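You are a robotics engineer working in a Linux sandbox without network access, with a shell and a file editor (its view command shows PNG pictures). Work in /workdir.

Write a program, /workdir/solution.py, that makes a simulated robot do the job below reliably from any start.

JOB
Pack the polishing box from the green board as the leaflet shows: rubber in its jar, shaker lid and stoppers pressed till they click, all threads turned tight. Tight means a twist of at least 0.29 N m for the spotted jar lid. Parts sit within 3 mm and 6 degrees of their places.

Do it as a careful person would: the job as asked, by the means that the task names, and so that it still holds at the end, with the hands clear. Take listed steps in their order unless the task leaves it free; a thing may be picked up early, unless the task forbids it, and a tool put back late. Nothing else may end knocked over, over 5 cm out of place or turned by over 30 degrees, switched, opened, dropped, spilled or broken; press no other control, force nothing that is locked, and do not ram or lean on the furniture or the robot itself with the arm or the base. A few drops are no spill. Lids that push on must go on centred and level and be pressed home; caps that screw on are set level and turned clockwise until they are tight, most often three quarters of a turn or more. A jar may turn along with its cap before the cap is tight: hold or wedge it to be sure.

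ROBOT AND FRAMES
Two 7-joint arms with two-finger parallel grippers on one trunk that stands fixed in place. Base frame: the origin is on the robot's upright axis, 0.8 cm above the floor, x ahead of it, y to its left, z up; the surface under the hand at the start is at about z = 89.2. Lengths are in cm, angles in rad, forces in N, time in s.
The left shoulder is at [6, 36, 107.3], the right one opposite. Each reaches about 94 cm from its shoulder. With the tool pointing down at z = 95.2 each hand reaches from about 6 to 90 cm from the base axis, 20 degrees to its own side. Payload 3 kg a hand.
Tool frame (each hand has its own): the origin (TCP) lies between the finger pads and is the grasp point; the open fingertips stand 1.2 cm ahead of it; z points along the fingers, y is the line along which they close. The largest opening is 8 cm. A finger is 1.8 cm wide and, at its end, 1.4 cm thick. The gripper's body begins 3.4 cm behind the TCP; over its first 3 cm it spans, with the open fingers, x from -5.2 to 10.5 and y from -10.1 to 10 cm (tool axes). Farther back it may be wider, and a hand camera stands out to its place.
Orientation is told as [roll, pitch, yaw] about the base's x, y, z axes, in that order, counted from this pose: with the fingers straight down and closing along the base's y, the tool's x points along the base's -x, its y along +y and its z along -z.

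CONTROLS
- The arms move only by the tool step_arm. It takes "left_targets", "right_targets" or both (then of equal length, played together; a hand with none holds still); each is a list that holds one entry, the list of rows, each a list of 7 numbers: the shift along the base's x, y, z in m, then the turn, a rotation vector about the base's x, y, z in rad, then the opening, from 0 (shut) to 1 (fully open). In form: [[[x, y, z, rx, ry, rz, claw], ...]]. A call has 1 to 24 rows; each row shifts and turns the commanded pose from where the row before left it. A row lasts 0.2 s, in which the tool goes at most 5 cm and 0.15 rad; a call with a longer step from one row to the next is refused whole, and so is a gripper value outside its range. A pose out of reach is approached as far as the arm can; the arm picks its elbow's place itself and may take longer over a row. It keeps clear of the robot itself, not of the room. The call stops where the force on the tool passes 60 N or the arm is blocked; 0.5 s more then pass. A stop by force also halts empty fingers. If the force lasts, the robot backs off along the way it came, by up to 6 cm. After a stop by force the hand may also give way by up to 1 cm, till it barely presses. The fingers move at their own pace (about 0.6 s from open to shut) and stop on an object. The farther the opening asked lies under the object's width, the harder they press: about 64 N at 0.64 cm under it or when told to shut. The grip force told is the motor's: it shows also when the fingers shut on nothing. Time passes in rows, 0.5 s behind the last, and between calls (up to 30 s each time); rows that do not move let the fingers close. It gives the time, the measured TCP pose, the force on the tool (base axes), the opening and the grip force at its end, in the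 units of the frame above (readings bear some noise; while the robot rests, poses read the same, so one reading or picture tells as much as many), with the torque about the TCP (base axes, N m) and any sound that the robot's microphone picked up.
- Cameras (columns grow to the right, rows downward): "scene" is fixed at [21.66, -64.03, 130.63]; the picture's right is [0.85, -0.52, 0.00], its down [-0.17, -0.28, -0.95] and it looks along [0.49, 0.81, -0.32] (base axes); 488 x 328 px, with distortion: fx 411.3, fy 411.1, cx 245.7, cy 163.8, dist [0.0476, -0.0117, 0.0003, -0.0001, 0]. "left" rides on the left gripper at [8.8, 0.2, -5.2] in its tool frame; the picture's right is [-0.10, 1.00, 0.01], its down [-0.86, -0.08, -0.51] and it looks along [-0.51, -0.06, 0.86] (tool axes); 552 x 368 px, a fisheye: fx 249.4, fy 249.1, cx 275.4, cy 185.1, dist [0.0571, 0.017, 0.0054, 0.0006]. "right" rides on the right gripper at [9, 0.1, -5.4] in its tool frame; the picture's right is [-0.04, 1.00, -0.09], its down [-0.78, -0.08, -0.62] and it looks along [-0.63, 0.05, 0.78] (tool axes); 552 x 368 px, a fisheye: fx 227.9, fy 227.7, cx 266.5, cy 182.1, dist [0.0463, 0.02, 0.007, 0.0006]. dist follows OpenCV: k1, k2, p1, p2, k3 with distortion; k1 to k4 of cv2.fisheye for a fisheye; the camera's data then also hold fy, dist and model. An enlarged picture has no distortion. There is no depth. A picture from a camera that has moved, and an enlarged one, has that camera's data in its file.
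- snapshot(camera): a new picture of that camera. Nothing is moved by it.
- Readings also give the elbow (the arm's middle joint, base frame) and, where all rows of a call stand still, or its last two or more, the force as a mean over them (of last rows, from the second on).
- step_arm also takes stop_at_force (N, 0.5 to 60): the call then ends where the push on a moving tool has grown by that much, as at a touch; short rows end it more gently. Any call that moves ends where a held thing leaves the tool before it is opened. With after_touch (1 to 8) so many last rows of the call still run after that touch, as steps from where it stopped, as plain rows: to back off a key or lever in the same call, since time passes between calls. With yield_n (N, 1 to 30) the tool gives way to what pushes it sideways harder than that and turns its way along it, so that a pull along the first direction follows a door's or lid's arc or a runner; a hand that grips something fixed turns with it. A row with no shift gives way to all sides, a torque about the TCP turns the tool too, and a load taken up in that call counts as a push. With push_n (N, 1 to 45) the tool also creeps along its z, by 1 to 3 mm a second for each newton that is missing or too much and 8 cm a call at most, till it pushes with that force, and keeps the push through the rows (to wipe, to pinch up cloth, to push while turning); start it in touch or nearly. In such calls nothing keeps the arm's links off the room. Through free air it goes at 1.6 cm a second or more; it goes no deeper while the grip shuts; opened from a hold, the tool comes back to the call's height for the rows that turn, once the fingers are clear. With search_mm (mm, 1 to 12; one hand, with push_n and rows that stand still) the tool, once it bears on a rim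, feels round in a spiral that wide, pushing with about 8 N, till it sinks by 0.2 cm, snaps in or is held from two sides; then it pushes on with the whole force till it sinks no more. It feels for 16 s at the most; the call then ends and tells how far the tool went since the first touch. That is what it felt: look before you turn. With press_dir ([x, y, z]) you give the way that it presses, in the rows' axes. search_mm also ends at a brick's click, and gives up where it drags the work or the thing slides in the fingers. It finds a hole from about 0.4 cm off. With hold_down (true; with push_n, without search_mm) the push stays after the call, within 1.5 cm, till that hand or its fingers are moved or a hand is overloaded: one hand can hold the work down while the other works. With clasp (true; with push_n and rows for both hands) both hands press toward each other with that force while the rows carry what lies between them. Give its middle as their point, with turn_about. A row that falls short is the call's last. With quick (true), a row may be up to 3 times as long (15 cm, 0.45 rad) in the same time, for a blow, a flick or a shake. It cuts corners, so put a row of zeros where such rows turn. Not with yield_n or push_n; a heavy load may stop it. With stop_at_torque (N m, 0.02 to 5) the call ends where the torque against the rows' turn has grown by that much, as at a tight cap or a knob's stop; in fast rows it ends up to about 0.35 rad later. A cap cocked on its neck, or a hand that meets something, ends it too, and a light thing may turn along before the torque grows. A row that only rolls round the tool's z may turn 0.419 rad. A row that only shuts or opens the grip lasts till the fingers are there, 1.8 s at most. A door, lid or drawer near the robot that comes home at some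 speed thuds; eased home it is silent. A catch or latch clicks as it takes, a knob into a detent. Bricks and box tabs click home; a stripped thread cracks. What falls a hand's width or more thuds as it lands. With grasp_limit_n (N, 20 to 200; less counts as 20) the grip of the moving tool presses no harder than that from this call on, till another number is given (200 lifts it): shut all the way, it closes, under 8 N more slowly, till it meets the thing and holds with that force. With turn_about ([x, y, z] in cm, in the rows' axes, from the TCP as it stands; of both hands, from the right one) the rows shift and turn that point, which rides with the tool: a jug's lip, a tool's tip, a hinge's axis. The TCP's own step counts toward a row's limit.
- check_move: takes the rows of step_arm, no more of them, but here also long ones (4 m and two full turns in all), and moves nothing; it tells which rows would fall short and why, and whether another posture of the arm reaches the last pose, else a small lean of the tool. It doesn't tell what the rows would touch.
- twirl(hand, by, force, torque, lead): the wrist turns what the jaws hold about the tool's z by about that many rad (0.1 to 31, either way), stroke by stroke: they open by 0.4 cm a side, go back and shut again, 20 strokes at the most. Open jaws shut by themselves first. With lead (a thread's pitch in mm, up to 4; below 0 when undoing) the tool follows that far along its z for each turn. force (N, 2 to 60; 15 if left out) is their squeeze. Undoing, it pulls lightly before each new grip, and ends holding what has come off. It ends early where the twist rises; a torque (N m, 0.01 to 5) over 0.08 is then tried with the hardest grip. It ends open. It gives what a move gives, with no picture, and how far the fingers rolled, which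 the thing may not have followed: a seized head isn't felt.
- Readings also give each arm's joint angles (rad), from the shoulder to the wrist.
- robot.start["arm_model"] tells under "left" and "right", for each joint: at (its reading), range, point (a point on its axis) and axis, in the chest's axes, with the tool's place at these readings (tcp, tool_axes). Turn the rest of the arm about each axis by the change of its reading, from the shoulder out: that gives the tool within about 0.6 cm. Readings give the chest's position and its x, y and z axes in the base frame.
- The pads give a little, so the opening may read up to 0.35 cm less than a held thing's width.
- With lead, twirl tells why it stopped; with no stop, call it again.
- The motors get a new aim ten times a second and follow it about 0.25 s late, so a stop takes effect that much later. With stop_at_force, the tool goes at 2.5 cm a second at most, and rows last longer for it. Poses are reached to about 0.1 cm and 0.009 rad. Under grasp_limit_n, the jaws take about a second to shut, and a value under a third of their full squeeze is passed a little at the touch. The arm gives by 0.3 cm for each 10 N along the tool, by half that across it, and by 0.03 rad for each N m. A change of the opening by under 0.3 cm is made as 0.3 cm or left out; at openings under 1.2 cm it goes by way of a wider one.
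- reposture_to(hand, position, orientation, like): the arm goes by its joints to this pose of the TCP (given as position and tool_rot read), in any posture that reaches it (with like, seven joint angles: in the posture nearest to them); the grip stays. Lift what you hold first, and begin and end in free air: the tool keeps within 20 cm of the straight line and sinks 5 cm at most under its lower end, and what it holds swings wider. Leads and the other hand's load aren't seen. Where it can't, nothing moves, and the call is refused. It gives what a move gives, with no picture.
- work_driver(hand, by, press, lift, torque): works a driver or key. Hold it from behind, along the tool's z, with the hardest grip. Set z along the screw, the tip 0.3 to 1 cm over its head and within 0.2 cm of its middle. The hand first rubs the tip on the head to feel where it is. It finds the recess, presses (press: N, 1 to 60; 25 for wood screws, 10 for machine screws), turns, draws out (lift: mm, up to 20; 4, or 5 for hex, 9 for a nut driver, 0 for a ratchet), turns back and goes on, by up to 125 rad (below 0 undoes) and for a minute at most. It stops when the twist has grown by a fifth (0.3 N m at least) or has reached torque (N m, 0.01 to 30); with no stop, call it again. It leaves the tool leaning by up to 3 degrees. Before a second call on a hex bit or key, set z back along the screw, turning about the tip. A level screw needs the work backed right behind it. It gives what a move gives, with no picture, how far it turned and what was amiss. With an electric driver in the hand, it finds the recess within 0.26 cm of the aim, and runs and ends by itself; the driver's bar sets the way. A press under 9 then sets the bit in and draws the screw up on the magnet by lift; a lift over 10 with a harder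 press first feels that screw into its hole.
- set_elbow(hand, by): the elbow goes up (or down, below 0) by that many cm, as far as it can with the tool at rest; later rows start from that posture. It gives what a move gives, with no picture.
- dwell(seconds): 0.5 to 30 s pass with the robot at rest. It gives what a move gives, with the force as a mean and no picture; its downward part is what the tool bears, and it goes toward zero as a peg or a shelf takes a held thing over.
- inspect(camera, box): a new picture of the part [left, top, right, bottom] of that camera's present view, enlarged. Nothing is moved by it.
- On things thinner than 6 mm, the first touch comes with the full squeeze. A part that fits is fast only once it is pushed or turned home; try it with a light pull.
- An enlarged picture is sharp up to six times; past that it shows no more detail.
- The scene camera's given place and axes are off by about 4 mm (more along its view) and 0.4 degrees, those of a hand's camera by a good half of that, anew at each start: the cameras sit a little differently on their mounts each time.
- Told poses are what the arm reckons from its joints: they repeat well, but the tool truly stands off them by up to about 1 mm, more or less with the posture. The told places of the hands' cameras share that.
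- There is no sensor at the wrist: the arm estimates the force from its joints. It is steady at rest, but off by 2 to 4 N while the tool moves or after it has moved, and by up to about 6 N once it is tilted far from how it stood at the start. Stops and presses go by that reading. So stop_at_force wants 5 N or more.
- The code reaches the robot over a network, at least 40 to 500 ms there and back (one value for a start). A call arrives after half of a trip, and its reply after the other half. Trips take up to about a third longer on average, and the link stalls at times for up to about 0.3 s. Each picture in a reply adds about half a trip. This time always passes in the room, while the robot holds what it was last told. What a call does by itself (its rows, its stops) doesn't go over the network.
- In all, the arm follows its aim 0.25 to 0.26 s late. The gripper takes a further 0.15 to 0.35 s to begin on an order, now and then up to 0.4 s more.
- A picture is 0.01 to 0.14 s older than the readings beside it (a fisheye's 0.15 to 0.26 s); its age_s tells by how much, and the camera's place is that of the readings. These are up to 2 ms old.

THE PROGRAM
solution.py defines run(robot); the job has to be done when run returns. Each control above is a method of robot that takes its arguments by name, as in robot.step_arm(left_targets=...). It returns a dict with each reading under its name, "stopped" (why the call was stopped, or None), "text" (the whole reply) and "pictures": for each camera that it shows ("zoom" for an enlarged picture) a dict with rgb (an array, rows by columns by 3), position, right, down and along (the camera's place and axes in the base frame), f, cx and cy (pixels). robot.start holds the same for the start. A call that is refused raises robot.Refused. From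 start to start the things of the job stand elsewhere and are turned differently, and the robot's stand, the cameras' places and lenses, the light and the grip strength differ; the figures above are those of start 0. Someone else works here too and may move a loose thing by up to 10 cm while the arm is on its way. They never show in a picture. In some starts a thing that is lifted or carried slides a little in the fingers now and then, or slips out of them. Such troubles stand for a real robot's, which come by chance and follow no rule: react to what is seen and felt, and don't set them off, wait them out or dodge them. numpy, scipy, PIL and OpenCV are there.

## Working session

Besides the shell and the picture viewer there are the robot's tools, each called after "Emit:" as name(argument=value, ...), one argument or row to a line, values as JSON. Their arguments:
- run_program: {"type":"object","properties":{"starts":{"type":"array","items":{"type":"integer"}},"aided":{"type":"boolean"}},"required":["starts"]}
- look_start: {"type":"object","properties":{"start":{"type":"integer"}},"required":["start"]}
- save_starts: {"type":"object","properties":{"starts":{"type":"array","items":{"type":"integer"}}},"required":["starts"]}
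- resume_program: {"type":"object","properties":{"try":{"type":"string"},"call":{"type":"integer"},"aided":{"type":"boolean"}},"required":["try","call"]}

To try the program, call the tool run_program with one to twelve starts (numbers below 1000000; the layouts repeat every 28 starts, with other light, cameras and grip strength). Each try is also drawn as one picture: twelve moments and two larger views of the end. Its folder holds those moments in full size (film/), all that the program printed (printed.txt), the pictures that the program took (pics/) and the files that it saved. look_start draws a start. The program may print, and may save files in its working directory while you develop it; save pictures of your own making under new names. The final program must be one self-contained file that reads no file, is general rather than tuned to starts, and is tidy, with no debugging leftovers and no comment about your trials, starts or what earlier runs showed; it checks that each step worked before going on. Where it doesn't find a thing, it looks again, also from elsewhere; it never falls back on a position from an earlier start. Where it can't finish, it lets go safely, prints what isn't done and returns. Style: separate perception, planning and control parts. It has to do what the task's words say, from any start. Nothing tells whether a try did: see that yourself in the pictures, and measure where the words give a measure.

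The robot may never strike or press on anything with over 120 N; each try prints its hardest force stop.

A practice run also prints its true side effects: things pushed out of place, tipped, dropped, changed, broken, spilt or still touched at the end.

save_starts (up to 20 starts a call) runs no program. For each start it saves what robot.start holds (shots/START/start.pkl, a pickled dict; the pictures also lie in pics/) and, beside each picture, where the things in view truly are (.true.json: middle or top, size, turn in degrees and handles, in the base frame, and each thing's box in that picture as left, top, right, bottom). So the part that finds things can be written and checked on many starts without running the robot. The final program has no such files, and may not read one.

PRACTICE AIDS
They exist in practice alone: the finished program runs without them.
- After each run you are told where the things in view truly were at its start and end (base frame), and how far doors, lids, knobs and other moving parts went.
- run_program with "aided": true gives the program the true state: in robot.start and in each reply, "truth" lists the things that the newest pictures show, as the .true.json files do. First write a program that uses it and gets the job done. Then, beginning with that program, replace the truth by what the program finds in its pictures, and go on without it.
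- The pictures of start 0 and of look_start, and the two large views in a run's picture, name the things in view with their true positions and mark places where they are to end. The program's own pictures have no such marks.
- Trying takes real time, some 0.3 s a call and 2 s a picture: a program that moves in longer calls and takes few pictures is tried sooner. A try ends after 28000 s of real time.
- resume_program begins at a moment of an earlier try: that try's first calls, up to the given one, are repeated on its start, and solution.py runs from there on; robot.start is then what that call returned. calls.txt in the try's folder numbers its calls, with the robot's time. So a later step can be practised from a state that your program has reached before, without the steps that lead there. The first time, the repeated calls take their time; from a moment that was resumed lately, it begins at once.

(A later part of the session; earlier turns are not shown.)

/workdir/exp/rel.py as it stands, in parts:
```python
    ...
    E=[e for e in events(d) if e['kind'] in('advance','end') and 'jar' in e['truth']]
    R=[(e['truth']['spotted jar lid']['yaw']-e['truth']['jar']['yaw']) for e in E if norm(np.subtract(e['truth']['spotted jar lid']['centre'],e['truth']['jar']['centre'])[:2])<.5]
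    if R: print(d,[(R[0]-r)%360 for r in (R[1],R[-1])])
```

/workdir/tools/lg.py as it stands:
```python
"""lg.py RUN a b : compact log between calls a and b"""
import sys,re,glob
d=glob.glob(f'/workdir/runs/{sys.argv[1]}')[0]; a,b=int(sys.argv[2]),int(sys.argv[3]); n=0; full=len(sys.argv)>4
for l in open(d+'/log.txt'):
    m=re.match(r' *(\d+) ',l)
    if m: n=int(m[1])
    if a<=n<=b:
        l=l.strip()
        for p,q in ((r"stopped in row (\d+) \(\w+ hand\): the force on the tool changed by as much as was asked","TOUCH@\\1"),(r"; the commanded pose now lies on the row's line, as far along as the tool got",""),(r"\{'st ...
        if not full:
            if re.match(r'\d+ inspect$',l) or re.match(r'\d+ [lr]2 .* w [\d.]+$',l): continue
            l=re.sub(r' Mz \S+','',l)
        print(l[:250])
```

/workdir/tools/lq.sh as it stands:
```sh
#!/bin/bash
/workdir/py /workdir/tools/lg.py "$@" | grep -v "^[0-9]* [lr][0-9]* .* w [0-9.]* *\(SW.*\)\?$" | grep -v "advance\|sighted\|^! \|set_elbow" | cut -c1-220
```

```bash
cd /workdir && cat exp/rel.py; awk '/> run spotted/,/advance.*shaker/' runs/028_start26/log.txt | sed 's/stopped in row.*as far as//; s/rubber@[^t]*t[0-9]*//; s/SW.*//; s/spotted jar //' | cut -c1-210 | head -120
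```

```text
from ev import *
for d in runs(*sys.argv[1:]):
    E=[e for e in events(d) if e['kind'] in('advance','end') and 'jar' in e['truth']]
    R=[(e['truth']['spotted jar lid']['yaw']-e['truth']['jar']['yaw']) for e in E if norm(np.subtract(e['truth']['spotted jar lid']['centre'],e['truth']['jar']['centre'])[:2])<.5]
    if R: print(d,[(R[0]-r)%360 for r in (R[1],R[-1])])
 > run lid: [64.19, 31.56, 91.23] tilt 0 err [-0.01, -0.04, 0.03] true tilt 0 left leans [0, 0] w 5.6 at [0.0, 0.0, 0.95] cost 1.5 to [61.65, 21.26, 99.51] SEAT
   98 201s l10 [64.23, 31.47, 106.12] [0.0, 0.0, -1.74] F [-2.0, -1.0, 0.0] Mz 0.01 w 8.0  
   99 inspect
   100 204s l8 [64.2, 31.5, 94.37] [0.0, 0.0, -1.75] F [-2.0, 0.0, 0.0] Mz 0.12 w 8.0  
   101 inspect
   102 208s l14 [64.28, 31.49, 92.22] [0.0, 0.0, -1.75] F [-1.0, -1.0, 2.0] Mz 0.03 w 8.0 {'stop_at_force': 6.0} 
   103 210s l3 [64.28, 31.49, 92.23] [0.0, 0.0, -1.75] F [-1.0, -1.0, 2.0] Mz 0.03 w 5.52 {'grasp_limit_n': 45} 
  < take lid: [64.17, 31.55, 91.25] tilt 0 err [-0.13, -0.05, 0.05] true tilt 0
  104 212s l10 [64.22, 31.48, 99.61] [0.0, 0.0, -1.75] F [-1.0, 0.0, 0.0] Mz 0.04 w 5.52   lid@[64.2, 31.6, 98.6] y142.0 t0
  105 215s l9 [61.68, 21.16, 103.63] [-0.01, 0.0, -1.09] F [1.0, 0.0, 0.0] Mz 0.14 w 5.52   lid@[61.6, 21.2, 102.6] y179.0 t0
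   106 inspect
  < regard lid: [61.65, 21.2, 102.66] tilt 0 err [0.05, 0.0, 0.06] true tilt 0 match 0.76
  < sighted_place [0.05, -0.02, 0.0]
  107 218s l5 [61.73, 21.19, 102.08] [0.0, 0.0, -1.09] F [1.0, 0.0, 1.0] Mz 0.23 w 5.52   lid@[61.7, 21.3, 101.0] y179.0 t0
   108 inspect
  < regard lid: [61.71, 21.23, 101.11] tilt 0 err [0.01, -0.07, 0.11] true tilt 0 match 0.72
  < sighted_place [0.07, 0.0, 0.0]
  > lower [61.74, 21.22, 100.48]
   109 221s l18 [61.78, 21.2, 101.19] [0.0, 0.0, -1.09] F [-1.0, 1.0, 2.0] Mz 0.13 w 5.52 {'stop_at_force': 6.0} stopped in row 9 (left hand): the force on the tool changed by as much as was asked; the commande
   110 227s l4 [61.37, 21.16, 100.53] [0.03, -0.01, -1.08] F [1.0, 0.0, 2.0] Mz 0.0 w 5.52 {'push_n': 12, 'search_mm': 3} the left tool went since the first touch: [-0.43, -0.03, 0.05]|stopped in row 4 (left ha
  < lower True left 0.05
  111 229s l2 [61.36, 21.16, 100.53] [0.03, -0.01, -1.08] F [0.0, 0.0, 2.0] Mz 0.02 w 7.4   jar@[61.6, 21.3, 96.1] y6.0 t0 lid@[61.6, 21.3, 99.4] y180.0 t0
  112 230s l3 [61.27, 21.14, 102.56] [0.03, -0.01, -1.08] F [-1.0, 1.0, 2.0] Mz 0.02 w 7.4  
  113 231s l2 [61.28, 21.15, 106.23] [0.03, -0.01, -1.08] F [0.0, -1.0, 2.0] Mz 0.06 w 7.4  
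 < run lid: [61.65, 21.26, 99.51] tilt 0 err [0.05, -0.04, 0.11] true tilt 0
  115 235s l11 [54.77, 15.19, 118.88] [0.16, -0.19, -0.71] F [1.0, 0.0, 2.0] Mz 0.13 w 0.0  
  116 inspect
  117 inspect
 < follow_box [63.82, 13.35, 90.53] true [63.8, 13.4, 93.0] board [63.98, 13.34, 90.53] true [64.0, 13.4, 91.2]
  118 inspect
  < shows_down True [1.17, 0.36]
 < confirm lid: [61.68, 21.2, 99.51] tilt 0 err [0.08, -0.1, 0.11] true tilt 0
> advance =========== ['lid'] call 118 t 235 cpu 33
 > screw lid: [61.68, 21.2, 99.51] tilt 0 err [0.08, -0.1, 0.11] true tilt 0
   120 243s l24 [61.62, 21.13, 103.48] [0.0, 0.0, 1.46] F [0.0, 0.0, 1.0] Mz 0.13 w 7.44  
   121 244s l2 [61.61, 21.14, 102.15] [0.0, 0.0, 1.46] F [-2.0, 0.0, 2.0] Mz 0.01 w 7.44  
   122 245s l2 [61.6, 21.14, 102.05] [0.0, 0.0, 1.46] F [-1.0, 0.0, 2.0] Mz 0.01 w 7.44  
   123 247s l2 [61.73, 21.21, 102.05] [0.0, 0.0, 1.45] F [0.0, 1.0, 1.0] Mz 0.01 w 7.44  
   124 249s l7 [61.69, 21.2, 100.45] [0.0, 0.0, 1.45] F [1.0, -1.0, 2.0] Mz 0.11 w 7.44 {'stop_at_force': 6.0} 
   125 250s l3 [61.71, 21.2, 100.46] [0.0, 0.0, 1.45] F [1.0, -1.0, 2.0] Mz 0.12 w 5.48 {'grasp_limit_n': 200}  
  < take_lid grip 36.8
  126 252s l5 [61.72, 21.19, 100.42] [0.0, 0.0, 0.95] F [-6.0, 1.0, 16.0] Mz -0.01 w 5.48 {'push_n': 18}  jar@[61.8, 21.3, 96.1] y6.0 t0 lid@[61.8, 21.3, 99.4] y151.0 t0
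  127 254s l5 [61.71, 21.21, 100.38] [0.0, 0.0, 0.45] F [-4.0, 4.0, 18.0] Mz 0.05 w 5.48 {'push_n': 18} 
  128 256s l5 [61.74, 21.23, 100.35] [0.0, 0.0, -0.05] F [-5.0, 2.0, 18.0] Mz 0.07 w 5.48 {'push_n': 18} 
  129 258s l5 [61.76, 21.25, 100.31] [0.0, 0.0, -0.55] F [-3.0, 2.0, 18.0] Mz 0.16 w 5.48 {'push_n': 18} 
  130 259s l5 [61.79, 21.24, 100.28] [0.0, 0.0, -1.04] F [-1.0, 1.0, 18.0] Mz 0.17 w 5.44 {'push_n': 18} 
  131 261s l5 [61.8, 21.26, 100.28] [0.0, 0.0, -1.55] F [-4.0, 3.0, 19.0] Mz 0.06 w 5.44 {'push_n': 18}  lid@[61.8, 21.2, 99.2] y8.0 t0
  132 263s l5 [61.84, 21.26, 100.25] [0.0, 0.01, -2.05] F [0.0, 1.0, 17.0] Mz 0.04 w 5.44 {'push_n': 18} 
  133 265s l5 [61.85, 21.22, 100.21] [0.0, 0.01, -2.55] F [2.0, 1.0, 17.0] Mz 0.08 w 5.44 {'push_n': 18} 
  134 266s l5 [61.83, 21.11, 100.21] [-0.01, 0.01, -3.04] F [-1.0, 1.0, 18.0] Mz 0.12 w 5.44 {'push_n': 18}  
  135 268s l5 [61.82, 21.07, 100.21] [-0.01, 0.01, 2.74] F [0.0, 1.0, 19.0] Mz 0.16 w 5.44 {'push_n': 18} 
  136 269s l2 [61.78, 21.07, 100.21] [-0.01, 0.02, 2.74] F [2.0, -1.0, 12.0] Mz 0.11 w 5.44  
  137 270s l2 [61.77, 21.09, 100.21] [-0.01, 0.01, 2.74] F [1.0, -1.0, 8.0] Mz 0.1 w 5.44  
  138 272s l2 [61.75, 21.08, 100.21] [-0.01, 0.01, 2.74] F [0.0, 0.0, 2.0] Mz 0.06 w 7.36    lid@[61.7, 21.4, 99.2] y-104.0 t0
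  139 274s l4 [61.71, 21.21, 102.48] [-0.02, 0.0, 2.74] F [-1.0, 1.0, 2.0] Mz -0.16 w 7.36  
    141 280s l24 [61.74, 21.24, 105.78] [0.0, -0.01, -1.43] F [-1.0, -1.0, 3.0] Mz 0.08 w 7.36  
    142 285s l24 [61.74, 21.19, 105.83] [-0.01, -0.01, 0.88] F [0.0, -1.0, 1.0] Mz 0.01 w 7.36  
    143 288s l9 [61.73, 21.22, 101.81] [-0.01, -0.01, 1.45] F [1.0, 1.0, 1.0] Mz 0.03 w 7.36  
    144 289s l2 [61.64, 21.18, 102.05] [0.0, 0.0, 1.45] F [0.0, 0.0, 1.0] Mz -0.01 w 7.36  
    145 291s l7 [61.74, 21.19, 100.46] [0.0, 0.0, 1.45] F [0.0, 2.0, 1.0] Mz 0.23 w 7.36 {'stop_at_force': 6.0} 
    146 293s l3 [61.72, 21.18, 100.48] [0.0, 0.0, 1.45] F [0.0, 2.0, 1.0] Mz 0.23 w 5.48 {'grasp_limit_n': 200}  
   < take_lid grip 36.6
   147 294s l2 [61.74, 21.18, 100.47] [0.0, 0.0, 1.45] F [-4.0, 3.0, 14.0] Mz 0.23 w 5.48  
   148 295s l2 [61.73, 21.18, 100.46] [0.0, 0.0, 1.45] F [-4.0, 3.0, 27.0] Mz 0.22 w 5.48  
   149 296s l2 [61.69, 21.2, 100.45] [-0.01, 0.0, 1.45] F [-1.0, 0.0, 36.0] Mz 0.26 w 5.48  
   150 298s l2 [61.7, 21.21, 100.45] [-0.01, 0.0, 1.45] F [-2.0, 1.0, 41.0] Mz 0.24 w 5.48  
   151 299s l2 [61.84, 21.12, 100.45] [0.01, -0.01, 1.46] F [-19.0, 6.0, 46.0] Mz 0.29 w 5.48   lid@[61.8, 21.3, 99.1] y-104.0 t1
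   152 300s l2 [61.91, 21.04, 100.43] [0.01, -0.01, 1.46] F [-22.0, 7.0, 45.0] Mz 0.32 w 5.48  
   153 301s l2 [61.95, 21.01, 100.44] [0.02, -0.01, 1.46] F [-24.0, 10.0, 46.0] Mz 0.34 w 5.48   lid@[61.9, 21.2, 99.2] y-103.0 t1
   154 303s l5 [61.95, 21.01, 100.43] [0.02, 0.0, 1.27] F [-24.0, 8.0, 46.0] Mz 0.43 w 5.48  
   155 304s l5 [61.95, 21.07, 100.42] [0.02, 0.0, 1.07] F [-25.0, 9.0, 48.0] Mz 0.47 w 5.48  
   156 306s l5 [61.96, 21.14, 100.45] [0.02, 0.0, 0.88] F [-24.0, 11.0, 48.0] Mz 0.46 w 5.48   lid@[62.0, 21.3, 99.1] y-137.0 t1
   157 307s l2 [61.9, 21.15, 100.43] [0.0, 0.0, 0.87] F [-11.0, 5.0, 33.0] Mz 0.12 w 5.48  
   158 309s l2 [61.86, 21.16, 100.43] [0.0, 0.0, 0.86] F [-1.0, 2.0, 21.0] Mz 0.03 w 5.48  
   159 310s l2 [61.79, 21.18, 100.43] [0.0, 0.0, 0.86] F [2.0, 0.0, 11.0] Mz -0.03 w 5.48  
   160 311s l2 [61.77, 21.2, 100.45] [0.0, 0.01, 0.86] F [0.0, 0.0, 7.0] Mz -0.02 w 5.48   lid@[61.8, 21.3, 99.1] y-138.0 t0
   161 313s l2 [61.76, 21.21, 100.45] [0.0, 0.01, 0.86] F [-1.0, 1.0, 2.0] Mz 0.03 w 7.36  
   162 314s l4 [61.67, 21.27, 102.66] [0.0, 0.01, 0.86] F [0.0, 1.0, 1.0] Mz 0.0 w 7.36  
  < tighten 0.32 [44.0, 25.0, 0.0] rel 270.0
    164 318s l11 [61.75, 21.21, 101.78] [0.0, -0.01, 1.45] F [0.0, -1.0, 2.0] Mz 0.12 w 7.36  
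    165 319s l2 [61.64, 21.17, 102.04] [-0.01, 0.0, 1.45] F [1.0, -1.0, 2.0] Mz -0.04 w 7.36  
    166 321s l7 [61.69, 21.18, 100.47] [-0.01, 0.0, 1.45] F [-2.0, 0.0, 2.0] Mz -0.02 w 7.36 {'stop_at_force': 6.0} 
    167 323s l3 [61.7, 21.18, 100.49] [-0.01, 0.0, 1.45] F [-2.0, 0.0, 2.0] Mz -0.02 w 5.48 {'grasp_limit_n': 200}  
   < take_lid grip 37.0
   168 324s l2 [61.72, 21.18, 100.48] [-0.01, 0.0, 1.45] F [-6.0, 2.0, 16.0] Mz -0.02 w 5.48  
   169 326s l2 [61.71, 21.19, 100.47] [-0.01, 0.0, 1.45] F [-5.0, 2.0, 28.0] Mz -0.04 w 5.48  
   170 327s l2 [61.67, 21.19, 100.47] [-0.02, 0.0, 1.45] F [-1.0, 2.0, 37.0] Mz -0.02 w 5.48  
   171 328s l2 [61.64, 21.2, 100.47] [-0.02, 0.0, 1.45] F [0.0, 0.0, 42.0] Mz -0.02 w 5.48   lid@[61.6, 21.3, 99.1] y-138.0 t1
   172 329s l2 [61.97, 21.11, 100.47] [-0.01, 0.0, 1.45] F [-13.0, 5.0, 44.0] Mz -0.03 w 5.48    lid@[62.0, 21.2, 99.1] y-138.0 t0
   173 330s l2 [62.02, 21.07, 100.47] [0.0, -0.01, 1.45] F [-21.0, 9.0, 46.0] Mz -0.05 w 5.48   jar@[62.0, 21.2, 96.1] y-48.0 t1 brush@[60.9, 40.2, 96.8] y-104.0 t0
   174 332s l5 [62.05, 21.02, 100.47] [0.01, 0.0, 1.27] F [-20.0, 8.0, 46.0] Mz 0.41 w 5.48   fitted polishing box@[64.0, 13.3, 93.0] y-103.0 t0
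   175 334s l5 [62.03, 21.14, 100.49] [0.0, 0.0, 1.07] F [-22.0, 7.0, 46.0] Mz 0.49 w 5.48   oil bottle@[58.1, -14.4, 95.4] y27.0 t0 shellac stick@[57.0, -5.3, 91.1] y-123.0 t90 stopper1@[49.5, 2.1, 91.6] y94.0
   176 336s l5 [62.09, 21.06, 100.51] [0.01, -0.01, 0.87] F [-21.0, 5.0, 45.0] Mz 0.52 w 5.48  
   177 337s l2 [62.01, 21.09, 100.51] [0.0, -0.01, 0.86] F [-8.0, 4.0, 31.0] Mz 0.21 w 5.48   cork block@[71.0, -15.1, 92.7] y-27.0 t0 shaker lid@[80.3, 35.3, 91.0] y-94.0 t0
   178 338s l2 [61.96, 21.1, 100.51] [-0.01, -0.01, 0.86] F [0.0, 0.0, 18.0] Mz 0.1 w 5.48  
   179 339s l2 [61.91, 21.09, 100.49] [-0.01, -0.01, 0.86] F [2.0, 0.0, 10.0] Mz 0.06 w 5.48  
   180 340s l2 [61.9, 21.09, 100.5] [-0.01, 0.0, 0.86] F [1.0, -1.0, 7.0] Mz 0.03 w 5.48  
   181 342s l2 [61.9, 21.09, 100.51] [-0.01, 0.0, 0.86] F [0.0, 0.0, 1.0] Mz -0.02 w 7.4  
   182 344s l4 [61.79, 21.11, 102.64] [0.0, 0.0, 0.86] F [0.0, -1.0, 0.0] Mz -0.03 w 7.4  
  < tighten 0.49 [44.0, 25.0, 0.0] rel 270.0
 < screw None lid: [61.68, 21.2, 99.51] tilt 0 err [-0.32, 0.0, 0.41] true tilt 0
  184 349s l21 [54.95, 15.2, 118.57] [0.16, -0.2, -0.71] F [1.0, -2.0, 1.0] Mz -0.01 w 0.0  
  185 inspect
  186 inspect
 < follow_box [64.02, 13.24, 90.53] true [64.0, 13.3, 93.0] board [64.13, 13.23, 90.53] true [64.1, 13.3, 91.2]
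> advance =========== ['shaker'] call 186 t 349 cpu 34
```

```bash
cd /workdir && tools/lq.sh 028_start21 326 335; tools/lq.sh 028_start21 360 392; grep -h "hardest\|force stop" runs/028_*/printed.txt | head
```

```text
< shows_down True [0.87,0.12]
< confirm shaker: [59,-8.62,95.6] tilt 0 err [0,0.18,0.1] tt 0
> run shaker lid: [87.39,5.29,91.1] tilt 33 err [-0.21,0.29,0.1] tt 33 left leans [31,60] w 3.7 at [0.75,0,1.04] cost 4.5 to [59,-8.62,97.8] SEAT
PRINT Planning anew: the shaker lid has shifted.
> run shaker lid: [87.64,5.03,91.01] tilt 31 err [0.04,0.03,0.01] tt 33 left leans [30,60] w 3.7 at [0.3,0,1.04] cost 4.5 to [59,-8.62,97.8] SEAT
< press None shaker lid: [59,-8.62,97.8] tilt 0 err [-0.1,0.08,0.2] tt 0
> run shellac stick: [50.85,-23.89,91.45] tilt 90 err [-0.05,-0.09,0.05] tt 90 left leans [7,8,45,-45] w 1.3 at [-1.15,0,2.95] cost 8.2 to [42.75,-6.46,90.25] rest
PRINT Planning anew: the shellac stick has shifted.
> run shellac stick: [50.76,-24,91.45] tilt 90 err [-0.14,-0.2,0.05] tt 90 left leans [8,8,45,-45] w 1.3 at [-1.15,0,2.95] cost 8.2 to [42.75,-6.46,90.25] rest
372 l11 [48.17,-25.54,93.5] [0,0.13,-2.59] F [0,-2,1] w 2.1 sf TOUCH@8
PRINT Looking again: the shellac stick was missed.
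< follow_box [62.44,-11.07,90.8] true [62.4,-11.1,93.2] board [62.33,-11.07,90.8] true [62.4,-11.1,91.4]
> locate shellac stick: [50.76,-24.02,91.45] tilt 90 err [-0.14,-0.22,0.05] tt 90
< locate shellac stick: [50.89,-23.88,91.45] tilt 90 err [-0.01,-0.08,0.05] tt 90
> run shellac stick: [50.89,-23.88,91.45] tilt 90 err [-0.01,-0.08,0.05] tt 90 right leans [-7,-8,45,-45] w 1.3 at [1.3,0,3.05] cost 8.5 to [42.75,-6.48,90.25] rest
```

Emit:
run_program(
  starts=[84,85,86,87,88,89,90,91,92,93,94,95],
  aided=true,
)

```text
start 84: the program ran to its end; ended at 1202 s after 636 calls; force stops 0; side effects: none; picture: runs/029_start84/film.png
truly, at the start (base frame, cm): stone polish bottle middle [74.8, -4.9, 95.3], turned 53.0 degrees; stone spirit bottle middle [70.1, -23.2, 91.2], turned 162.0 degrees; stone oil bottle middle [67.9, -2.6, 95.3], turned -139.0 degrees; small rubber jar middle [68.9, 51.0, 92.6], turned -79.0 degrees; small polishing rubber middle [77.0, 48.2, 92.0], turned -172.0 degrees; pumice shaker middle [69.9, 34.2, 92.6], turned -74.0 degrees; short polish brush middle [65.4, 44.1, 96.6], turned 174.0 degrees; shellac stick middle [58.8, -3.2, 91.1], turned 131.0 degrees; small cork block middle [50.9, -15.3, 90.5], turned 20.0 degrees; cork stopper middle [57.9, -8.5, 91.5], turned -40.0 degrees; cork stopper middle [51.1, 2.3, 90.3], turned 140.0 degrees; cork stopper middle [48.5, -5.9, 90.2], turned 1.0 degrees; spotted jar lid middle [74.4, 40.7, 91.1], turned 110.0 degrees; shaker lid middle [90.7, 38.5, 89.8], turned 155.0 degrees; fitted polishing box middle [68.5, 14.6, 92.9], turned -104.0 degrees
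truly, at the end (base frame, cm): stone polish bottle middle [75.2, 20.9, 96.5], turned -51.0 degrees; stone spirit bottle middle [73.3, 13.9, 96.5], turned 128.0 degrees; stone oil bottle middle [71.7, 7.4, 96.5], turned -124.0 degrees; small rubber jar middle [67.2, 22.3, 96.0], turned 128.0 degrees; small polishing rubber middle [67.1, 22.5, 95.8], turned 58.0 degrees; pumice shaker middle [64.9, 15.8, 95.2], turned -53.0 degrees; short polish brush middle [70.8, 3.3, 97.8], turned 68.0 degrees; shellac stick middle [66.8, 4.5, 95.0], turned 75.0 degrees; small cork block middle [62.8, 8.7, 95.0], turned -105.0 degrees; cork stopper middle [75.2, 20.9, 101.5], turned -56.0 degrees; cork stopper middle [73.3, 13.9, 101.5], turned -94.0 degrees; cork stopper middle [71.7, 7.4, 101.5], turned -106.0 degrees; spotted jar lid middle [67.2, 22.3, 99.1], turned 67.0 degrees; shaker lid middle [64.9, 15.8, 97.2], turned 62.0 degrees
The box is packed.

start 85: the program ran to its end; ended at 1131 s after 613 calls; force stops 0; side effects: pb board was pushed out of place; picture: runs/029_start85/film.png
truly, at the start (base frame, cm): stone polish bottle middle [54.2, -23.7, 95.1], turned -66.0 degrees; stone spirit bottle middle [62.1, -23.9, 95.1], turned -31.0 degrees; stone oil bottle middle [59.6, -19.3, 95.1], turned -46.0 degrees; small rubber jar middle [76.5, 12.2, 93.6], turned -164.0 degrees; small polishing rubber middle [72.3, 33.1, 91.8], turned -25.0 degrees; pumice shaker middle [66.9, 16.4, 92.4], turned 35.0 degrees; short polish brush middle [65.6, 26.1, 96.5], turned -139.0 degrees; shellac stick middle [51.5, -14.6, 90.9], turned 103.0 degrees; small cork block middle [43.3, -3.8, 90.3], turned 95.0 degrees; cork stopper middle [42.0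, -21.6, 91.3], turned 85.0 degrees; cork stopper middle [44.1, -29.6, 90.1], turned 106.0 degrees; cork stopper middle [57.4, -35.1, 90.1], turned 170.0 degrees; spotted jar lid middle [80.9, 24.8, 90.5], turned -180.0 degrees; shaker lid middle [87.7, 16.9, 89.6], turned 23.0 degrees; fitted polishing box middle [63.4, -0.8, 92.7], turned -114.0 degrees; baize work board middle [63.6, -0.8, 90.9], turned -114.0 degrees
truly, at the end (base frame, cm): stone polish bottle middle [59.7, -28.3, 95.1], turned -81.0 degrees; stone spirit bottle middle [67.3, -30.5, 95.1], turned -45.0 degrees; stone oil bottle middle [66.1, -25.4, 95.1], turned -60.0 degrees; small rubber jar middle [76.2, -0.6, 95.8], turned 10.0 degrees; small polishing rubber middle [76.1, -0.7, 95.6], turned -180.0 degrees; pumice shaker middle [81.8, 7.5, 92.4], turned 21.0 degrees; short polish brush middle [83.1, 17.1, 96.5], turned -155.0 degrees; shellac stick middle [59.4, -18.8, 90.9], turned 58.0 degrees; small cork block middle [43.3, -3.8, 90.3], turned 95.0 degrees; cork stopper middle [48.4, -23.3, 91.3], turned 71.0 degrees; cork stopper middle [44.1, -29.6, 90.1], turned 106.0 degrees; cork stopper middle [57.4, -35.1, 90.1], turned 170.0 degrees; spotted jar lid middle [76.2, -0.6, 98.9], turned -146.0 degrees; shaker lid middle [104.3, 5.7, 89.6], turned 70.0 degrees
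Stopped: dev limit.
Not done: spotted jar lid, shaker, shaker lid, shellac stick

start 86: the program ran to its end; ended at 900 s after 531 calls; force stops 0; side effects: none; picture: runs/029_start86/film.png
truly, at the start (base frame, cm): stone polish bottle middle [69.3, -22.0, 95.5], turned 177.0 degrees; stone spirit bottle middle [65.9, -29.1, 95.5], turned -49.0 degrees; stone oil bottle middle [61.7, -18.7, 95.5], turned -52.0 degrees; small rubber jar middle [68.0, 34.5, 92.8], turned -18.0 degrees; small polishing rubber middle [63.6, 23.0, 93.4], turned 85.0 degrees; pumice shaker middle [68.4, 15.3, 92.8], turned 127.0 degrees; short polish brush middle [59.1, 29.3, 96.8], turned -38.0 degrees; shellac stick middle [55.9, -17.3, 91.3], turned 128.0 degrees; small cork block middle [49.7, -29.2, 92.4], turned -120.0 degrees; cork stopper middle [55.4, -25.6, 91.7], turned 69.0 degrees; cork stopper middle [45.1, -13.9, 90.5], turned -104.0 degrees; cork stopper middle [48.5, -5.1, 90.5], turned -42.0 degrees; spotted jar lid middle [72.0, 24.1, 91.3], turned -118.0 degrees; shaker lid middle [82.6, 26.4, 90.6], turned -97.0 degrees; fitted polishing box middle [63.6, -0.1, 93.1], turned -100.0 degrees; baize work board middle [63.8, -0.2, 91.3], turned -100.0 degrees
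truly, at the end (base frame, cm): stone polish bottle middle [69.6, 6.6, 96.7], turned 97.0 degrees; stone spirit bottle middle [68.3, -0.6, 96.7], turned -29.0 degrees; stone oil bottle middle [67.1, -7.2, 96.7], turned -42.0 degrees; small rubber jar middle [61.5, 7.5, 96.2], turned 153.0 degrees; small polishing rubber middle [61.5, 7.5, 96.0], turned -16.0 degrees; pumice shaker middle [59.8, 0.7, 95.4], turned 137.0 degrees; short polish brush middle [66.6, -11.2, 98.0], turned 12.0 degrees; shellac stick middle [62.4, -10.4, 95.2], turned 169.0 degrees; small cork block middle [58.1, -6.7, 95.2], turned -100.0 degrees; cork stopper middle [68.3, -0.6, 101.8], turned 79.0 degrees; cork stopper middle [67.1, -7.2, 101.8], turned 131.0 degrees; cork stopper middle [69.6, 6.6, 101.8], turned -162.0 degrees; spotted jar lid middle [61.5, 7.5, 99.3], turned -157.0 degrees; shaker lid middle [59.8, 0.7, 97.5], turned 151.0 degrees
The box is packed.

start 87: the program ran to its end; ended at 1304 s after 622 calls; force stops 0; side effects: none; picture: runs/029_start87/film.png
truly, at the start (base frame, cm): stone polish bottle middle [66.4, -21.8, 96.8], turned -93.0 degrees; stone spirit bottle middle [65.6, -41.2, 92.7], turned -21.0 degrees; stone oil bottle middle [41.4, -17.7, 92.4], turned 71.0 degrees; small rubber jar middle [72.6, 16.2, 95.3], turned 136.0 degrees; small polishing rubber middle [76.8, 29.3, 93.5], turned 159.0 degrees; pumice shaker middle [63.2, 14.2, 94.1], turned -28.0 degrees; short polish brush middle [66.8, 23.9, 98.2], turned -63.0 degrees; shellac stick middle [59.6, -21.5, 92.6], turned 12.0 degrees; small cork block middle [60.6, -26.5, 94.1], turned 172.0 degrees; cork stopper middle [52.5, -22.9, 93.4], turned 142.0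 degrees; cork stopper middle [53.7, -19.1, 93.4], turned -114.0 degrees; cork stopper middle [52.2, -28.4, 93.0], turned 47.0 degrees; spotted jar lid middle [88.8, 21.3, 92.1], turned 44.0 degrees; shaker lid middle [69.2, 31.1, 91.3], turned 178.0 degrees; fitted polishing box middle [67.8, -3.1, 94.4], turned -107.0 degrees; baize work board middle [68.0, -3.1, 92.6], turned -107.0 degrees
truly, at the end (base frame, cm): stone polish bottle middle [74.7, 2.9, 98.0], turned 180.0 degrees; stone spirit bottle middle [72.4, -4.1, 98.0], turned -145.0 degrees; stone oil bottle middle [70.4, -10.5, 98.0], turned 39.0 degrees; small rubber jar middle [66.7, 4.7, 97.5], turned 2.0 degrees; small polishing rubber middle [66.8, 4.7, 97.3], turned -5.0 degrees; pumice shaker middle [64.2, -1.7, 96.7], turned -147.0 degrees; short polish brush middle [69.6, -14.5, 99.3], turned -4.0 degrees; shellac stick middle [65.5, -13.1, 96.5], turned -18.0 degrees; small cork block middle [61.8, -8.8, 96.5], turned -107.0 degrees; cork stopper middle [74.7, 2.9, 103.0], turned -125.0 degrees; cork stopper middle [72.4, -4.1, 103.0], turned -112.0 degrees; cork stopper middle [70.4, -10.5, 103.0], turned 55.0 degrees; spotted jar lid middle [66.7, 4.7, 100.6], turned 89.0 degrees; shaker lid middle [64.2, -1.7, 98.7], turned 51.0 degrees
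The box is packed.

start 88: the program ran to its end; ended at 681 s after 362 calls; force stops 0; side effects: none; picture: runs/029_start88/film.png
truly, at the start (base frame, cm): stone polish bottle middle [81.9, -32.6, 95.6], turned 116.0 degrees; stone spirit bottle middle [96.9, -38.9, 91.4], turned 62.0 degrees; stone oil bottle middle [76.1, -29.0, 95.6], turned -77.0 degrees; small rubber jar middle [65.4, 24.7, 92.9], turned 169.0 degrees; small polishing rubber middle [80.4, 27.9, 91.1], turned -14.0 degrees; pumice shaker middle [62.2, 5.0, 92.9], turned -126.0 degrees; short polish brush middle [56.0, 15.8, 96.9], turned 59.0 degrees; shellac stick middle [70.9, -27.0, 91.3], turned 100.0 degrees; small cork block middle [76.7, -39.9, 92.5], turned -90.0 degrees; cork stopper middle [57.7, -27.3, 90.6], turned 23.0 degrees; cork stopper middle [66.3, -44.6, 90.6], turned -75.0 degrees; cork stopper middle [61.1, -31.8, 90.6], turned -57.0 degrees; spotted jar lid middle [67.4, 13.9, 91.4], turned 148.0 degrees; shaker lid middle [77.2, 16.1, 91.2], turned -60.0 degrees; checked polishing rubber middle [70.9, 30.3, 91.7]; fitted polishing box middle [71.5, -9.6, 93.2], turned -79.0 degrees
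truly, at the end (base frame, cm): stone polish bottle middle [81.9, -32.6, 95.6], turned 116.0 degrees; stone spirit bottle middle [96.9, -38.9, 91.4], turned 62.0 degrees; stone oil bottle middle [76.1, -29.0, 95.6], turned -77.0 degrees; small rubber jar middle [66.4, -3.2, 96.3], turned 79.0 degrees; small polishing rubber middle [52.2, -11.9, 91.1], turned 145.0 degrees; pumice shaker middle [62.2, 5.0, 92.9], turned -126.0 degrees; short polish brush middle [56.0, 15.8, 96.9], turned 59.0 degrees; shellac stick middle [70.9, -27.0, 91.3], turned 81.0 degrees; small cork block middle [76.7, -39.9, 92.5], turned -90.0 degrees; cork stopper middle [57.7, -27.3, 90.6], turned 23.0 degrees; cork stopper middle [66.3, -44.6, 90.6], turned -75.0 degrees; cork stopper middle [61.1, -31.8, 90.6], turned -57.0 degrees; spotted jar lid middle [67.4, 13.9, 91.4], turned 148.0 degrees; shaker lid middle [77.2, 16.1, 91.2], turned -60.0 degrees; lid middle [75.5, 51.7, 103.6], turned -65.0 degrees; polish dish middle [64.7, 40.6, 91.2], turned -68.0 degrees
Stopped: the rubber was not found.
Not done: rubber, spotted jar lid, shaker, shaker lid, shell

start 89: the program ran to its end; ended at 981 s after 504 calls; force stops 0; side effects: none; picture: runs/029_start89/film.png
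truly, at the start (base frame, cm): stone polish bottle middle [63.6, -30.0, 95.7], turned -67.0 degrees; stone spirit bottle middle [62.3, -36.2, 95.7], turned 169.0 degrees; stone oil bottle middle [56.6, -30.1, 95.7], turned 167.0 degrees; small rubber jar middle [59.6, 18.5, 94.2], turned 153.0 degrees; small polishing rubber middle [65.4, 10.4, 93.6], turned 124.0 degrees; pumice shaker middle [50.9, 10.2, 93.0], turned -78.0 degrees; short polish brush middle [53.8, 17.2, 97.1], turned -72.0 degrees; shellac stick middle [49.6, -26.2, 91.5], turned 137.0 degrees; small cork block middle [53.2, -37.8, 93.0], turned 167.0 degrees; cork stopper middle [45.7, -23.0, 92.3], turned 178.0 degrees; cork stopper middle [40.3, -33.6, 91.9], turned 130.0 degrees; cork stopper middle [40.4, -23.0, 90.7], turned 163.0 degrees; spotted jar lid middle [78.2, 16.1, 90.9], turned -168.0 degrees; shaker lid middle [72.1, 10.1, 91.4], turned -148.0 degrees; lid middle [82.3, 39.3, 103.7], turned -75.0 degrees; fitted polishing box middle [57.4, -9.5, 93.3], turned -101.0 degrees
truly, at the end (base frame, cm): stone polish bottle middle [63.5, -2.9, 96.9], turned -39.0 degrees; stone spirit bottle middle [62.0, -10.2, 96.9], turned -173.0 degrees; stone oil bottle middle [60.7, -16.8, 96.9], turned -174.0 degrees; small rubber jar middle [55.4, -1.9, 96.4], turned 38.0 degrees; small polishing rubber middle [55.5, -1.7, 96.2], turned 8.0 degrees; pumice shaker middle [53.6, -8.6, 95.6], turned -100.0 degrees; short polish brush middle [60.3, -20.7, 98.2], turned -101.0 degrees; shellac stick middle [56.0, -19.9, 95.4], turned -11.0 degrees; small cork block middle [51.9, -15.9, 95.4], turned 78.0 degrees; cork stopper middle [62.0, -10.2, 101.9], turned -163.0 degrees; cork stopper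 middle [63.5, -2.9, 101.9], turned -71.0 degrees; cork stopper middle [60.7, -16.8, 101.9], turned -89.0 degrees; spotted jar lid middle [55.4, -1.9, 99.5], turned 22.0 degrees; shaker lid middle [53.6, -8.6, 97.6], turned 150.0 degrees; polish dish middle [63.6, 40.5, 91.2], turned -35.0 degrees
The box is packed.

start 90: the program ran to its end; ended at 1046 s after 579 calls; force stops 0; side effects: none; picture: runs/029_start90/film.png
truly, at the start (base frame, cm): stone polish bottle middle [81.8, -8.7, 96.5], turned 169.0 degrees; stone spirit bottle middle [75.7, -16.7, 96.5], turned -85.0 degrees; stone oil bottle middle [75.1, -10.2, 96.5], turned -111.0 degrees; small rubber jar middle [88.5, 23.1, 95.0], turned -93.0 degrees; small polishing rubber middle [76.2, 25.3, 94.3], turned -169.0 degrees; pumice shaker middle [70.5, 30.8, 93.8], turned -128.0 degrees; short polish brush middle [71.6, 36.0, 97.9], turned 3.0 degrees; shellac stick middle [66.7, -7.4, 92.2], turned 143.0 degrees; small cork block middle [70.6, -18.9, 93.8], turned 150.0 degrees; cork stopper middle [56.0, -13.7, 91.5], turned 111.0 degrees; cork stopper middle [59.2, 4.1, 91.5], turned -172.0 degrees; cork stopper middle [60.4, -18.9, 91.5], turned -121.0 degrees; spotted jar lid middle [83.1, 34.3, 92.3], turned -145.0 degrees; shaker lid middle [83.7, 46.9, 90.9], turned -127.0 degrees; fitted polishing box middle [75.1, 9.3, 94.1], turned -102.0 degrees; checked polishing rubber middle [89.9, 46.3, 92.6]
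truly, at the end (base frame, cm): stone polish bottle middle [81.4, 15.9, 97.7], turned 107.0 degrees; stone spirit bottle middle [79.8, 8.8, 97.7], turned -175.0 degrees; stone oil bottle middle [78.4, 2.2, 97.7], turned 26.0 degrees; small rubber jar middle [73.2, 17.0, 97.2], turned 30.0 degrees; small polishing rubber middle [73.1, 16.9, 96.9], turned 112.0 degrees; pumice shaker middle [71.4, 10.3, 96.4], turned -172.0 degrees; short polish brush middle [78.0, -1.8, 99.0], turned -108.0 degrees; shellac stick middle [73.7, -0.9, 96.2], turned -12.0 degrees; small cork block middle [69.6, 3.0, 96.2], turned -102.0 degrees; cork stopper middle [78.4, 2.2, 102.7], turned -82.0 degrees; cork stopper middle [81.4, 15.9, 102.7], turned -155.0 degrees; cork stopper middle [79.8, 8.8, 102.7], turned -44.0 degrees; spotted jar lid middle [73.2, 17.0, 100.2], turned 105.0 degrees; shaker lid middle [71.4, 10.3, 98.4], turned 92.0 degrees
The box is packed.

start 91: the program ran to its end; ended at 1047 s after 604 calls; force stops 0; side effects: none; picture: runs/029_start91/film.png
truly, at the start (base frame, cm): stone polish bottle middle [55.3, -16.9, 95.7], turned 70.0 degrees; stone spirit bottle middle [63.6, -18.0, 95.7], turned -29.0 degrees; stone oil bottle middle [62.0, -8.2, 95.7], turned 2.0 degrees; small rubber jar middle [59.0, 41.9, 93.0], turned 73.0 degrees; small polishing rubber middle [63.7, 26.0, 93.5], turned 67.0 degrees; pumice shaker middle [76.4, 38.4, 91.8], turned 24.0 degrees; short polish brush middle [57.3, 34.9, 97.1], turned -86.0 degrees; shellac stick middle [54.9, -6.8, 91.4], turned 69.0 degrees; small cork block middle [44.7, -3.7, 92.5], turned 5.0 degrees; cork stopper middle [40.4, -16.6, 90.5], turned 85.0 degrees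; cork stopper middle [46.4, 1.8, 90.7], turned 110.0 degrees; cork stopper middle [39.1, -8.2, 90.5], turned -84.0 degrees; spotted jar lid middle [68.7, 39.8, 90.3], turned 121.0 degrees; shaker lid middle [57.6, 27.7, 91.3], turned 13.0 degrees; fitted polishing box middle [61.7, 8.2, 93.3], turned -100.0 degrees; baize work board middle [61.9, 8.2, 91.5], turned -100.0 degrees
truly, at the end (base frame, cm): stone polish bottle middle [67.8, 15.0, 96.9], turned 98.0 degrees; stone spirit bottle middle [66.6, 7.7, 96.9], turned 102.0 degrees; stone oil bottle middle [65.4, 1.1, 96.9], turned 13.0 degrees; small rubber jar middle [59.7, 15.7, 96.4], turned -136.0 degrees; small polishing rubber middle [59.8, 15.4, 96.1], turned -106.0 degrees; pumice shaker middle [58.0, 9.1, 95.6], turned -27.0 degrees; short polish brush middle [65.0, -2.9, 98.2], turned -166.0 degrees; shellac stick middle [60.7, -2.1, 95.4], turned 171.0 degrees; small cork block middle [56.4, 1.8, 95.4], turned 80.0 degrees; cork stopper middle [65.4, 1.1, 101.9], turned 150.0 degrees; cork stopper middle [67.8, 15.0, 101.9], turned -12.0 degrees; cork stopper middle [66.6, 7.7, 101.9], turned 167.0 degrees; spotted jar lid middle [59.7, 15.7, 99.4], turned 171.0 degrees; shaker lid middle [58.0, 9.1, 97.6], turned -7.0 degrees
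The box is packed.

start 92: the program ran to its end; ended at 1071 s after 564 calls; force stops 0; side effects: none; picture: runs/029_start92/film.png
truly, at the start (base frame, cm): stone polish bottle middle [67.2, -15.0, 95.9], turned 127.0 degrees; stone spirit bottle middle [66.6, -26.0, 95.9], turned 118.0 degrees; stone oil bottle middle [47.5, -18.7, 95.9], turned -129.0 degrees; small rubber jar middle [71.9, 26.7, 94.4], turned -76.0 degrees; small polishing rubber middle [88.7, 29.8, 92.5], turned -57.0 degrees; pumice shaker middle [64.3, 21.9, 93.2], turned -24.0 degrees; short polish brush middle [65.1, 32.4, 97.3], turned -55.0 degrees; shellac stick middle [55.7, -12.9, 91.7], turned 114.0 degrees; small cork block middle [57.1, -21.0, 93.2], turned 98.0 degrees; cork stopper middle [60.3, -15.5, 92.1], turned 180.0 degrees; cork stopper middle [40.6, -18.3, 90.9], turned 162.0 degrees; cork stopper middle [45.0, -7.5, 90.9], turned -35.0 degrees; spotted jar lid middle [73.4, 35.6, 91.2], turned -42.0 degrees; shaker lid middle [80.1, 26.1, 91.6], turned -36.0 degrees; fitted polishing box middle [64.6, 5.5, 93.5], turned -110.0 degrees; baize work board middle [64.8, 5.4, 91.7], turned -110.0 degrees
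truly, at the end (base frame, cm): stone polish bottle middle [71.6, 11.1, 97.1], turned 48.0 degrees; stone spirit bottle middle [69.0, 4.2, 97.1], turned -112.0 degrees; stone oil bottle middle [66.7, -1.9, 97.1], turned -109.0 degrees; small rubber jar middle [63.7, 13.4, 96.6], turned -157.0 degrees; small polishing rubber middle [63.6, 13.4, 96.3], turned 122.0 degrees; pumice shaker middle [60.9, 7.1, 95.8], turned -97.0 degrees; short polish brush middle [65.6, -5.9, 98.4], turned -175.0 degrees; shellac stick middle [61.5, -4.4, 95.6], turned 157.0 degrees; small cork block middle [58.1, 0.0, 95.6], turned 70.0 degrees; cork stopper middle [69.0, 4.2, 102.1], turned -131.0 degrees; cork stopper middle [71.6, 11.1, 102.1], turned -135.0 degrees; cork stopper middle [66.7, -1.9, 102.1], turned -155.0 degrees; spotted jar lid middle [63.7, 13.4, 99.7], turned 91.0 degrees; shaker lid middle [60.9, 7.1, 97.8], turned -105.0 degrees
The box is packed.

start 93: the program ran to its end; ended at 1214 s after 645 calls; force stops 0; side effects: none; picture: runs/029_start93/film.png
truly, at the start (base frame, cm): stone polish bottle middle [59.1, -39.1, 97.1], turned 117.0 degrees; stone spirit bottle middle [53.7, -48.7, 97.1], turned 54.0 degrees; stone oil bottle middle [50.5, -37.7, 97.1], turned 101.0 degrees; small rubber jar middle [73.2, -6.2, 95.6], turned 44.0 degrees; small polishing rubber middle [69.1, 4.3, 94.9], turned -60.0 degrees; pumice shaker middle [59.3, 0.4, 94.4], turned -100.0 degrees; short polish brush middle [62.4, 6.2, 98.5], turned -94.0 degrees; shellac stick middle [45.4, -33.5, 92.8], turned 129.0 degrees; small cork block middle [43.2, -47.7, 94.0], turned 28.0 degrees; cork stopper middle [36.2, -23.6, 92.1], turned 137.0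 degrees; cork stopper middle [30.1, -29.4, 91.9], turned -11.0 degrees; cork stopper middle [32.7, -39.5, 93.3], turned -95.0 degrees; spotted jar lid middle [77.1, 2.6, 92.7], turned 45.0 degrees; shaker lid middle [88.4, -0.8, 91.5], turned 11.0 degrees; leaflet middle [79.3, -34.0, 104.2], turned -118.0 degrees; fitted polishing box middle [57.4, -20.4, 94.7], turned -120.0 degrees
truly, at the end (base frame, cm): stone polish bottle middle [65.2, -16.0, 98.3], turned 147.0 degrees; stone spirit bottle middle [61.6, -22.4, 98.3], turned 84.0 degrees; stone oil bottle middle [58.4, -28.1, 98.3], turned 119.0 degrees; small rubber jar middle [57.8, -12.5, 97.8], turned -69.0 degrees; small polishing rubber middle [57.8, -12.7, 97.5], turned 133.0 degrees; pumice shaker middle [54.0, -18.2, 97.0], turned 161.0 degrees; short polish brush middle [56.7, -31.8, 99.6], turned -123.0 degrees; shellac stick middle [52.8, -29.6, 96.8], turned 150.0 degrees; small cork block middle [50.2, -24.6, 96.8], turned 60.0 degrees; cork stopper middle [58.4, -28.1, 103.3], turned -6.0 degrees; cork stopper middle [61.6, -22.4, 103.3], turned -92.0 degrees; cork stopper middle [65.2, -16.0, 103.3], turned -77.0 degrees; spotted jar lid middle [57.8, -12.5, 100.8], turned 37.0 degrees; shaker lid middle [54.0, -18.2, 99.0], turned 87.0 degrees
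The box is packed.

start 94: the program ran to its end; ended at 1092 s after 549 calls; force stops 0; side effects: none; picture: runs/029_start94/film.png
truly, at the start (base frame, cm): stone polish bottle middle [73.9, 4.2, 95.8], turned 6.0 degrees; stone spirit bottle middle [55.2, 11.2, 95.8], turned -161.0 degrees; stone oil bottle middle [69.0, -2.1, 95.8], turned 105.0 degrees; small rubber jar middle [77.5, 40.0, 94.3], turned 122.0 degrees; small polishing rubber middle [70.3, 38.3, 93.7], turned -109.0 degrees; pumice shaker middle [89.2, 46.6, 91.9], turned -68.0 degrees; short polish brush middle [62.3, 46.0, 97.1], turned -102.0 degrees; shellac stick middle [63.3, 3.3, 91.6], turned 57.0 degrees; small cork block middle [71.4, -11.6, 91.0], turned -14.0 degrees; cork stopper middle [54.6, 3.0, 92.0], turned -164.0 degrees; cork stopper middle [75.5, -2.4, 92.0], turned -171.0 degrees; cork stopper middle [58.4, -4.3, 92.0], turned -177.0 degrees; spotted jar lid middle [72.6, 54.4, 90.4], turned 96.0 degrees; shaker lid middle [82.8, 50.8, 91.0], turned 155.0 degrees; fitted polishing box middle [69.1, 22.3, 93.4], turned -97.0 degrees
truly, at the end (base frame, cm): stone polish bottle middle [74.6, 29.4, 97.0], turned 28.0 degrees; stone spirit bottle middle [73.6, 22.1, 97.0], turned -158.0 degrees; stone oil bottle middle [72.9, 15.5, 97.0], turned 108.0 degrees; small rubber jar middle [66.5, 29.9, 96.5], turned 85.0 degrees; small polishing rubber middle [66.5, 29.6, 96.3], turned -130.0 degrees; pumice shaker middle [65.2, 23.0, 95.7], turned -23.0 degrees; short polish brush middle [72.7, 11.4, 98.3], turned 172.0 degrees; shellac stick middle [68.3, 12.0, 95.5], turned 83.0 degrees; small cork block middle [64.0, 15.6, 95.5], turned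 -98.0 degrees; cork stopper middle [73.6, 22.1, 102.0], turned -43.0 degrees; cork stopper middle [74.6, 29.4, 102.0], turned -158.0 degrees; cork stopper middle [72.9, 15.5, 102.0], turned 74.0 degrees; spotted jar lid middle [66.5, 29.9, 99.6], turned 69.0 degrees; shaker lid middle [65.2, 23.0, 97.7], turned 179.0 degrees
The box is packed.

start 95: the program ran to its end; ended at 1025 s after 599 calls; force stops 0; side effects: none; picture: runs/029_start95/film.png
truly, at the start (base frame, cm): stone polish bottle middle [65.7, -13.9, 95.3], turned 13.0 degrees; stone spirit bottle middle [63.6, -22.1, 95.3], turned 136.0 degrees; stone oil bottle middle [59.5, -10.0, 95.3], turned -89.0 degrees; small rubber jar middle [73.6, 19.5, 93.8], turned -64.0 degrees; small polishing rubber middle [65.0, 40.2, 92.0], turned 96.0 degrees; pumice shaker middle [77.6, 31.0, 92.6], turned -85.0 degrees; short polish brush middle [58.5, 32.1, 96.7], turned 52.0 degrees; shellac stick middle [55.6, -11.6, 91.1], turned 144.0 degrees; small cork block middle [56.1, -18.4, 92.6], turned -160.0 degrees; cork stopper middle [43.5, -19.1, 91.5], turned 120.0 degrees; cork stopper middle [40.8, -5.1, 90.3], turned 179.0 degrees; cork stopper middle [48.2, -19.1, 91.5], turned 19.0 degrees; spotted jar lid middle [58.4, 26.7, 91.1], turned -172.0 degrees; shaker lid middle [83.6, 36.7, 89.8], turned -27.0 degrees; leaflet middle [86.3, -0.5, 102.5], turned -103.0 degrees; fitted polishing box middle [61.3, 5.3, 92.9], turned -103.0 degrees
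truly, at the end (base frame, cm): stone polish bottle middle [67.7, 11.6, 96.5], turned -79.0 degrees; stone spirit bottle middle [66.0, 4.4, 96.5], turned 152.0 degrees; stone oil bottle middle [64.6, -2.1, 96.5], turned -73.0 degrees; small rubber jar middle [59.7, 12.8, 96.0], turned 160.0 degrees; small polishing rubber middle [59.5, 12.9, 95.8], turned -13.0 degrees; pumice shaker middle [57.6, 6.3, 95.2], turned -158.0 degrees; short polish brush middle [64.0, -6.0, 97.8], turned -41.0 degrees; shellac stick middle [59.7, -5.0, 95.0], turned 166.0 degrees; small cork block middle [55.7, -1.1, 95.0], turned -103.0 degrees; cork stopper middle [66.0, 4.4, 101.5], turned 147.0 degrees; cork stopper middle [64.6, -2.1, 101.5], turned -170.0 degrees; cork stopper middle [67.7, 11.6, 101.5], turned 45.0 degrees; spotted jar lid middle [59.7, 12.8, 99.1], turned -159.0 degrees; shaker lid middle [57.6, 6.3, 97.2], turned -10.0 degrees
The box is packed.
```

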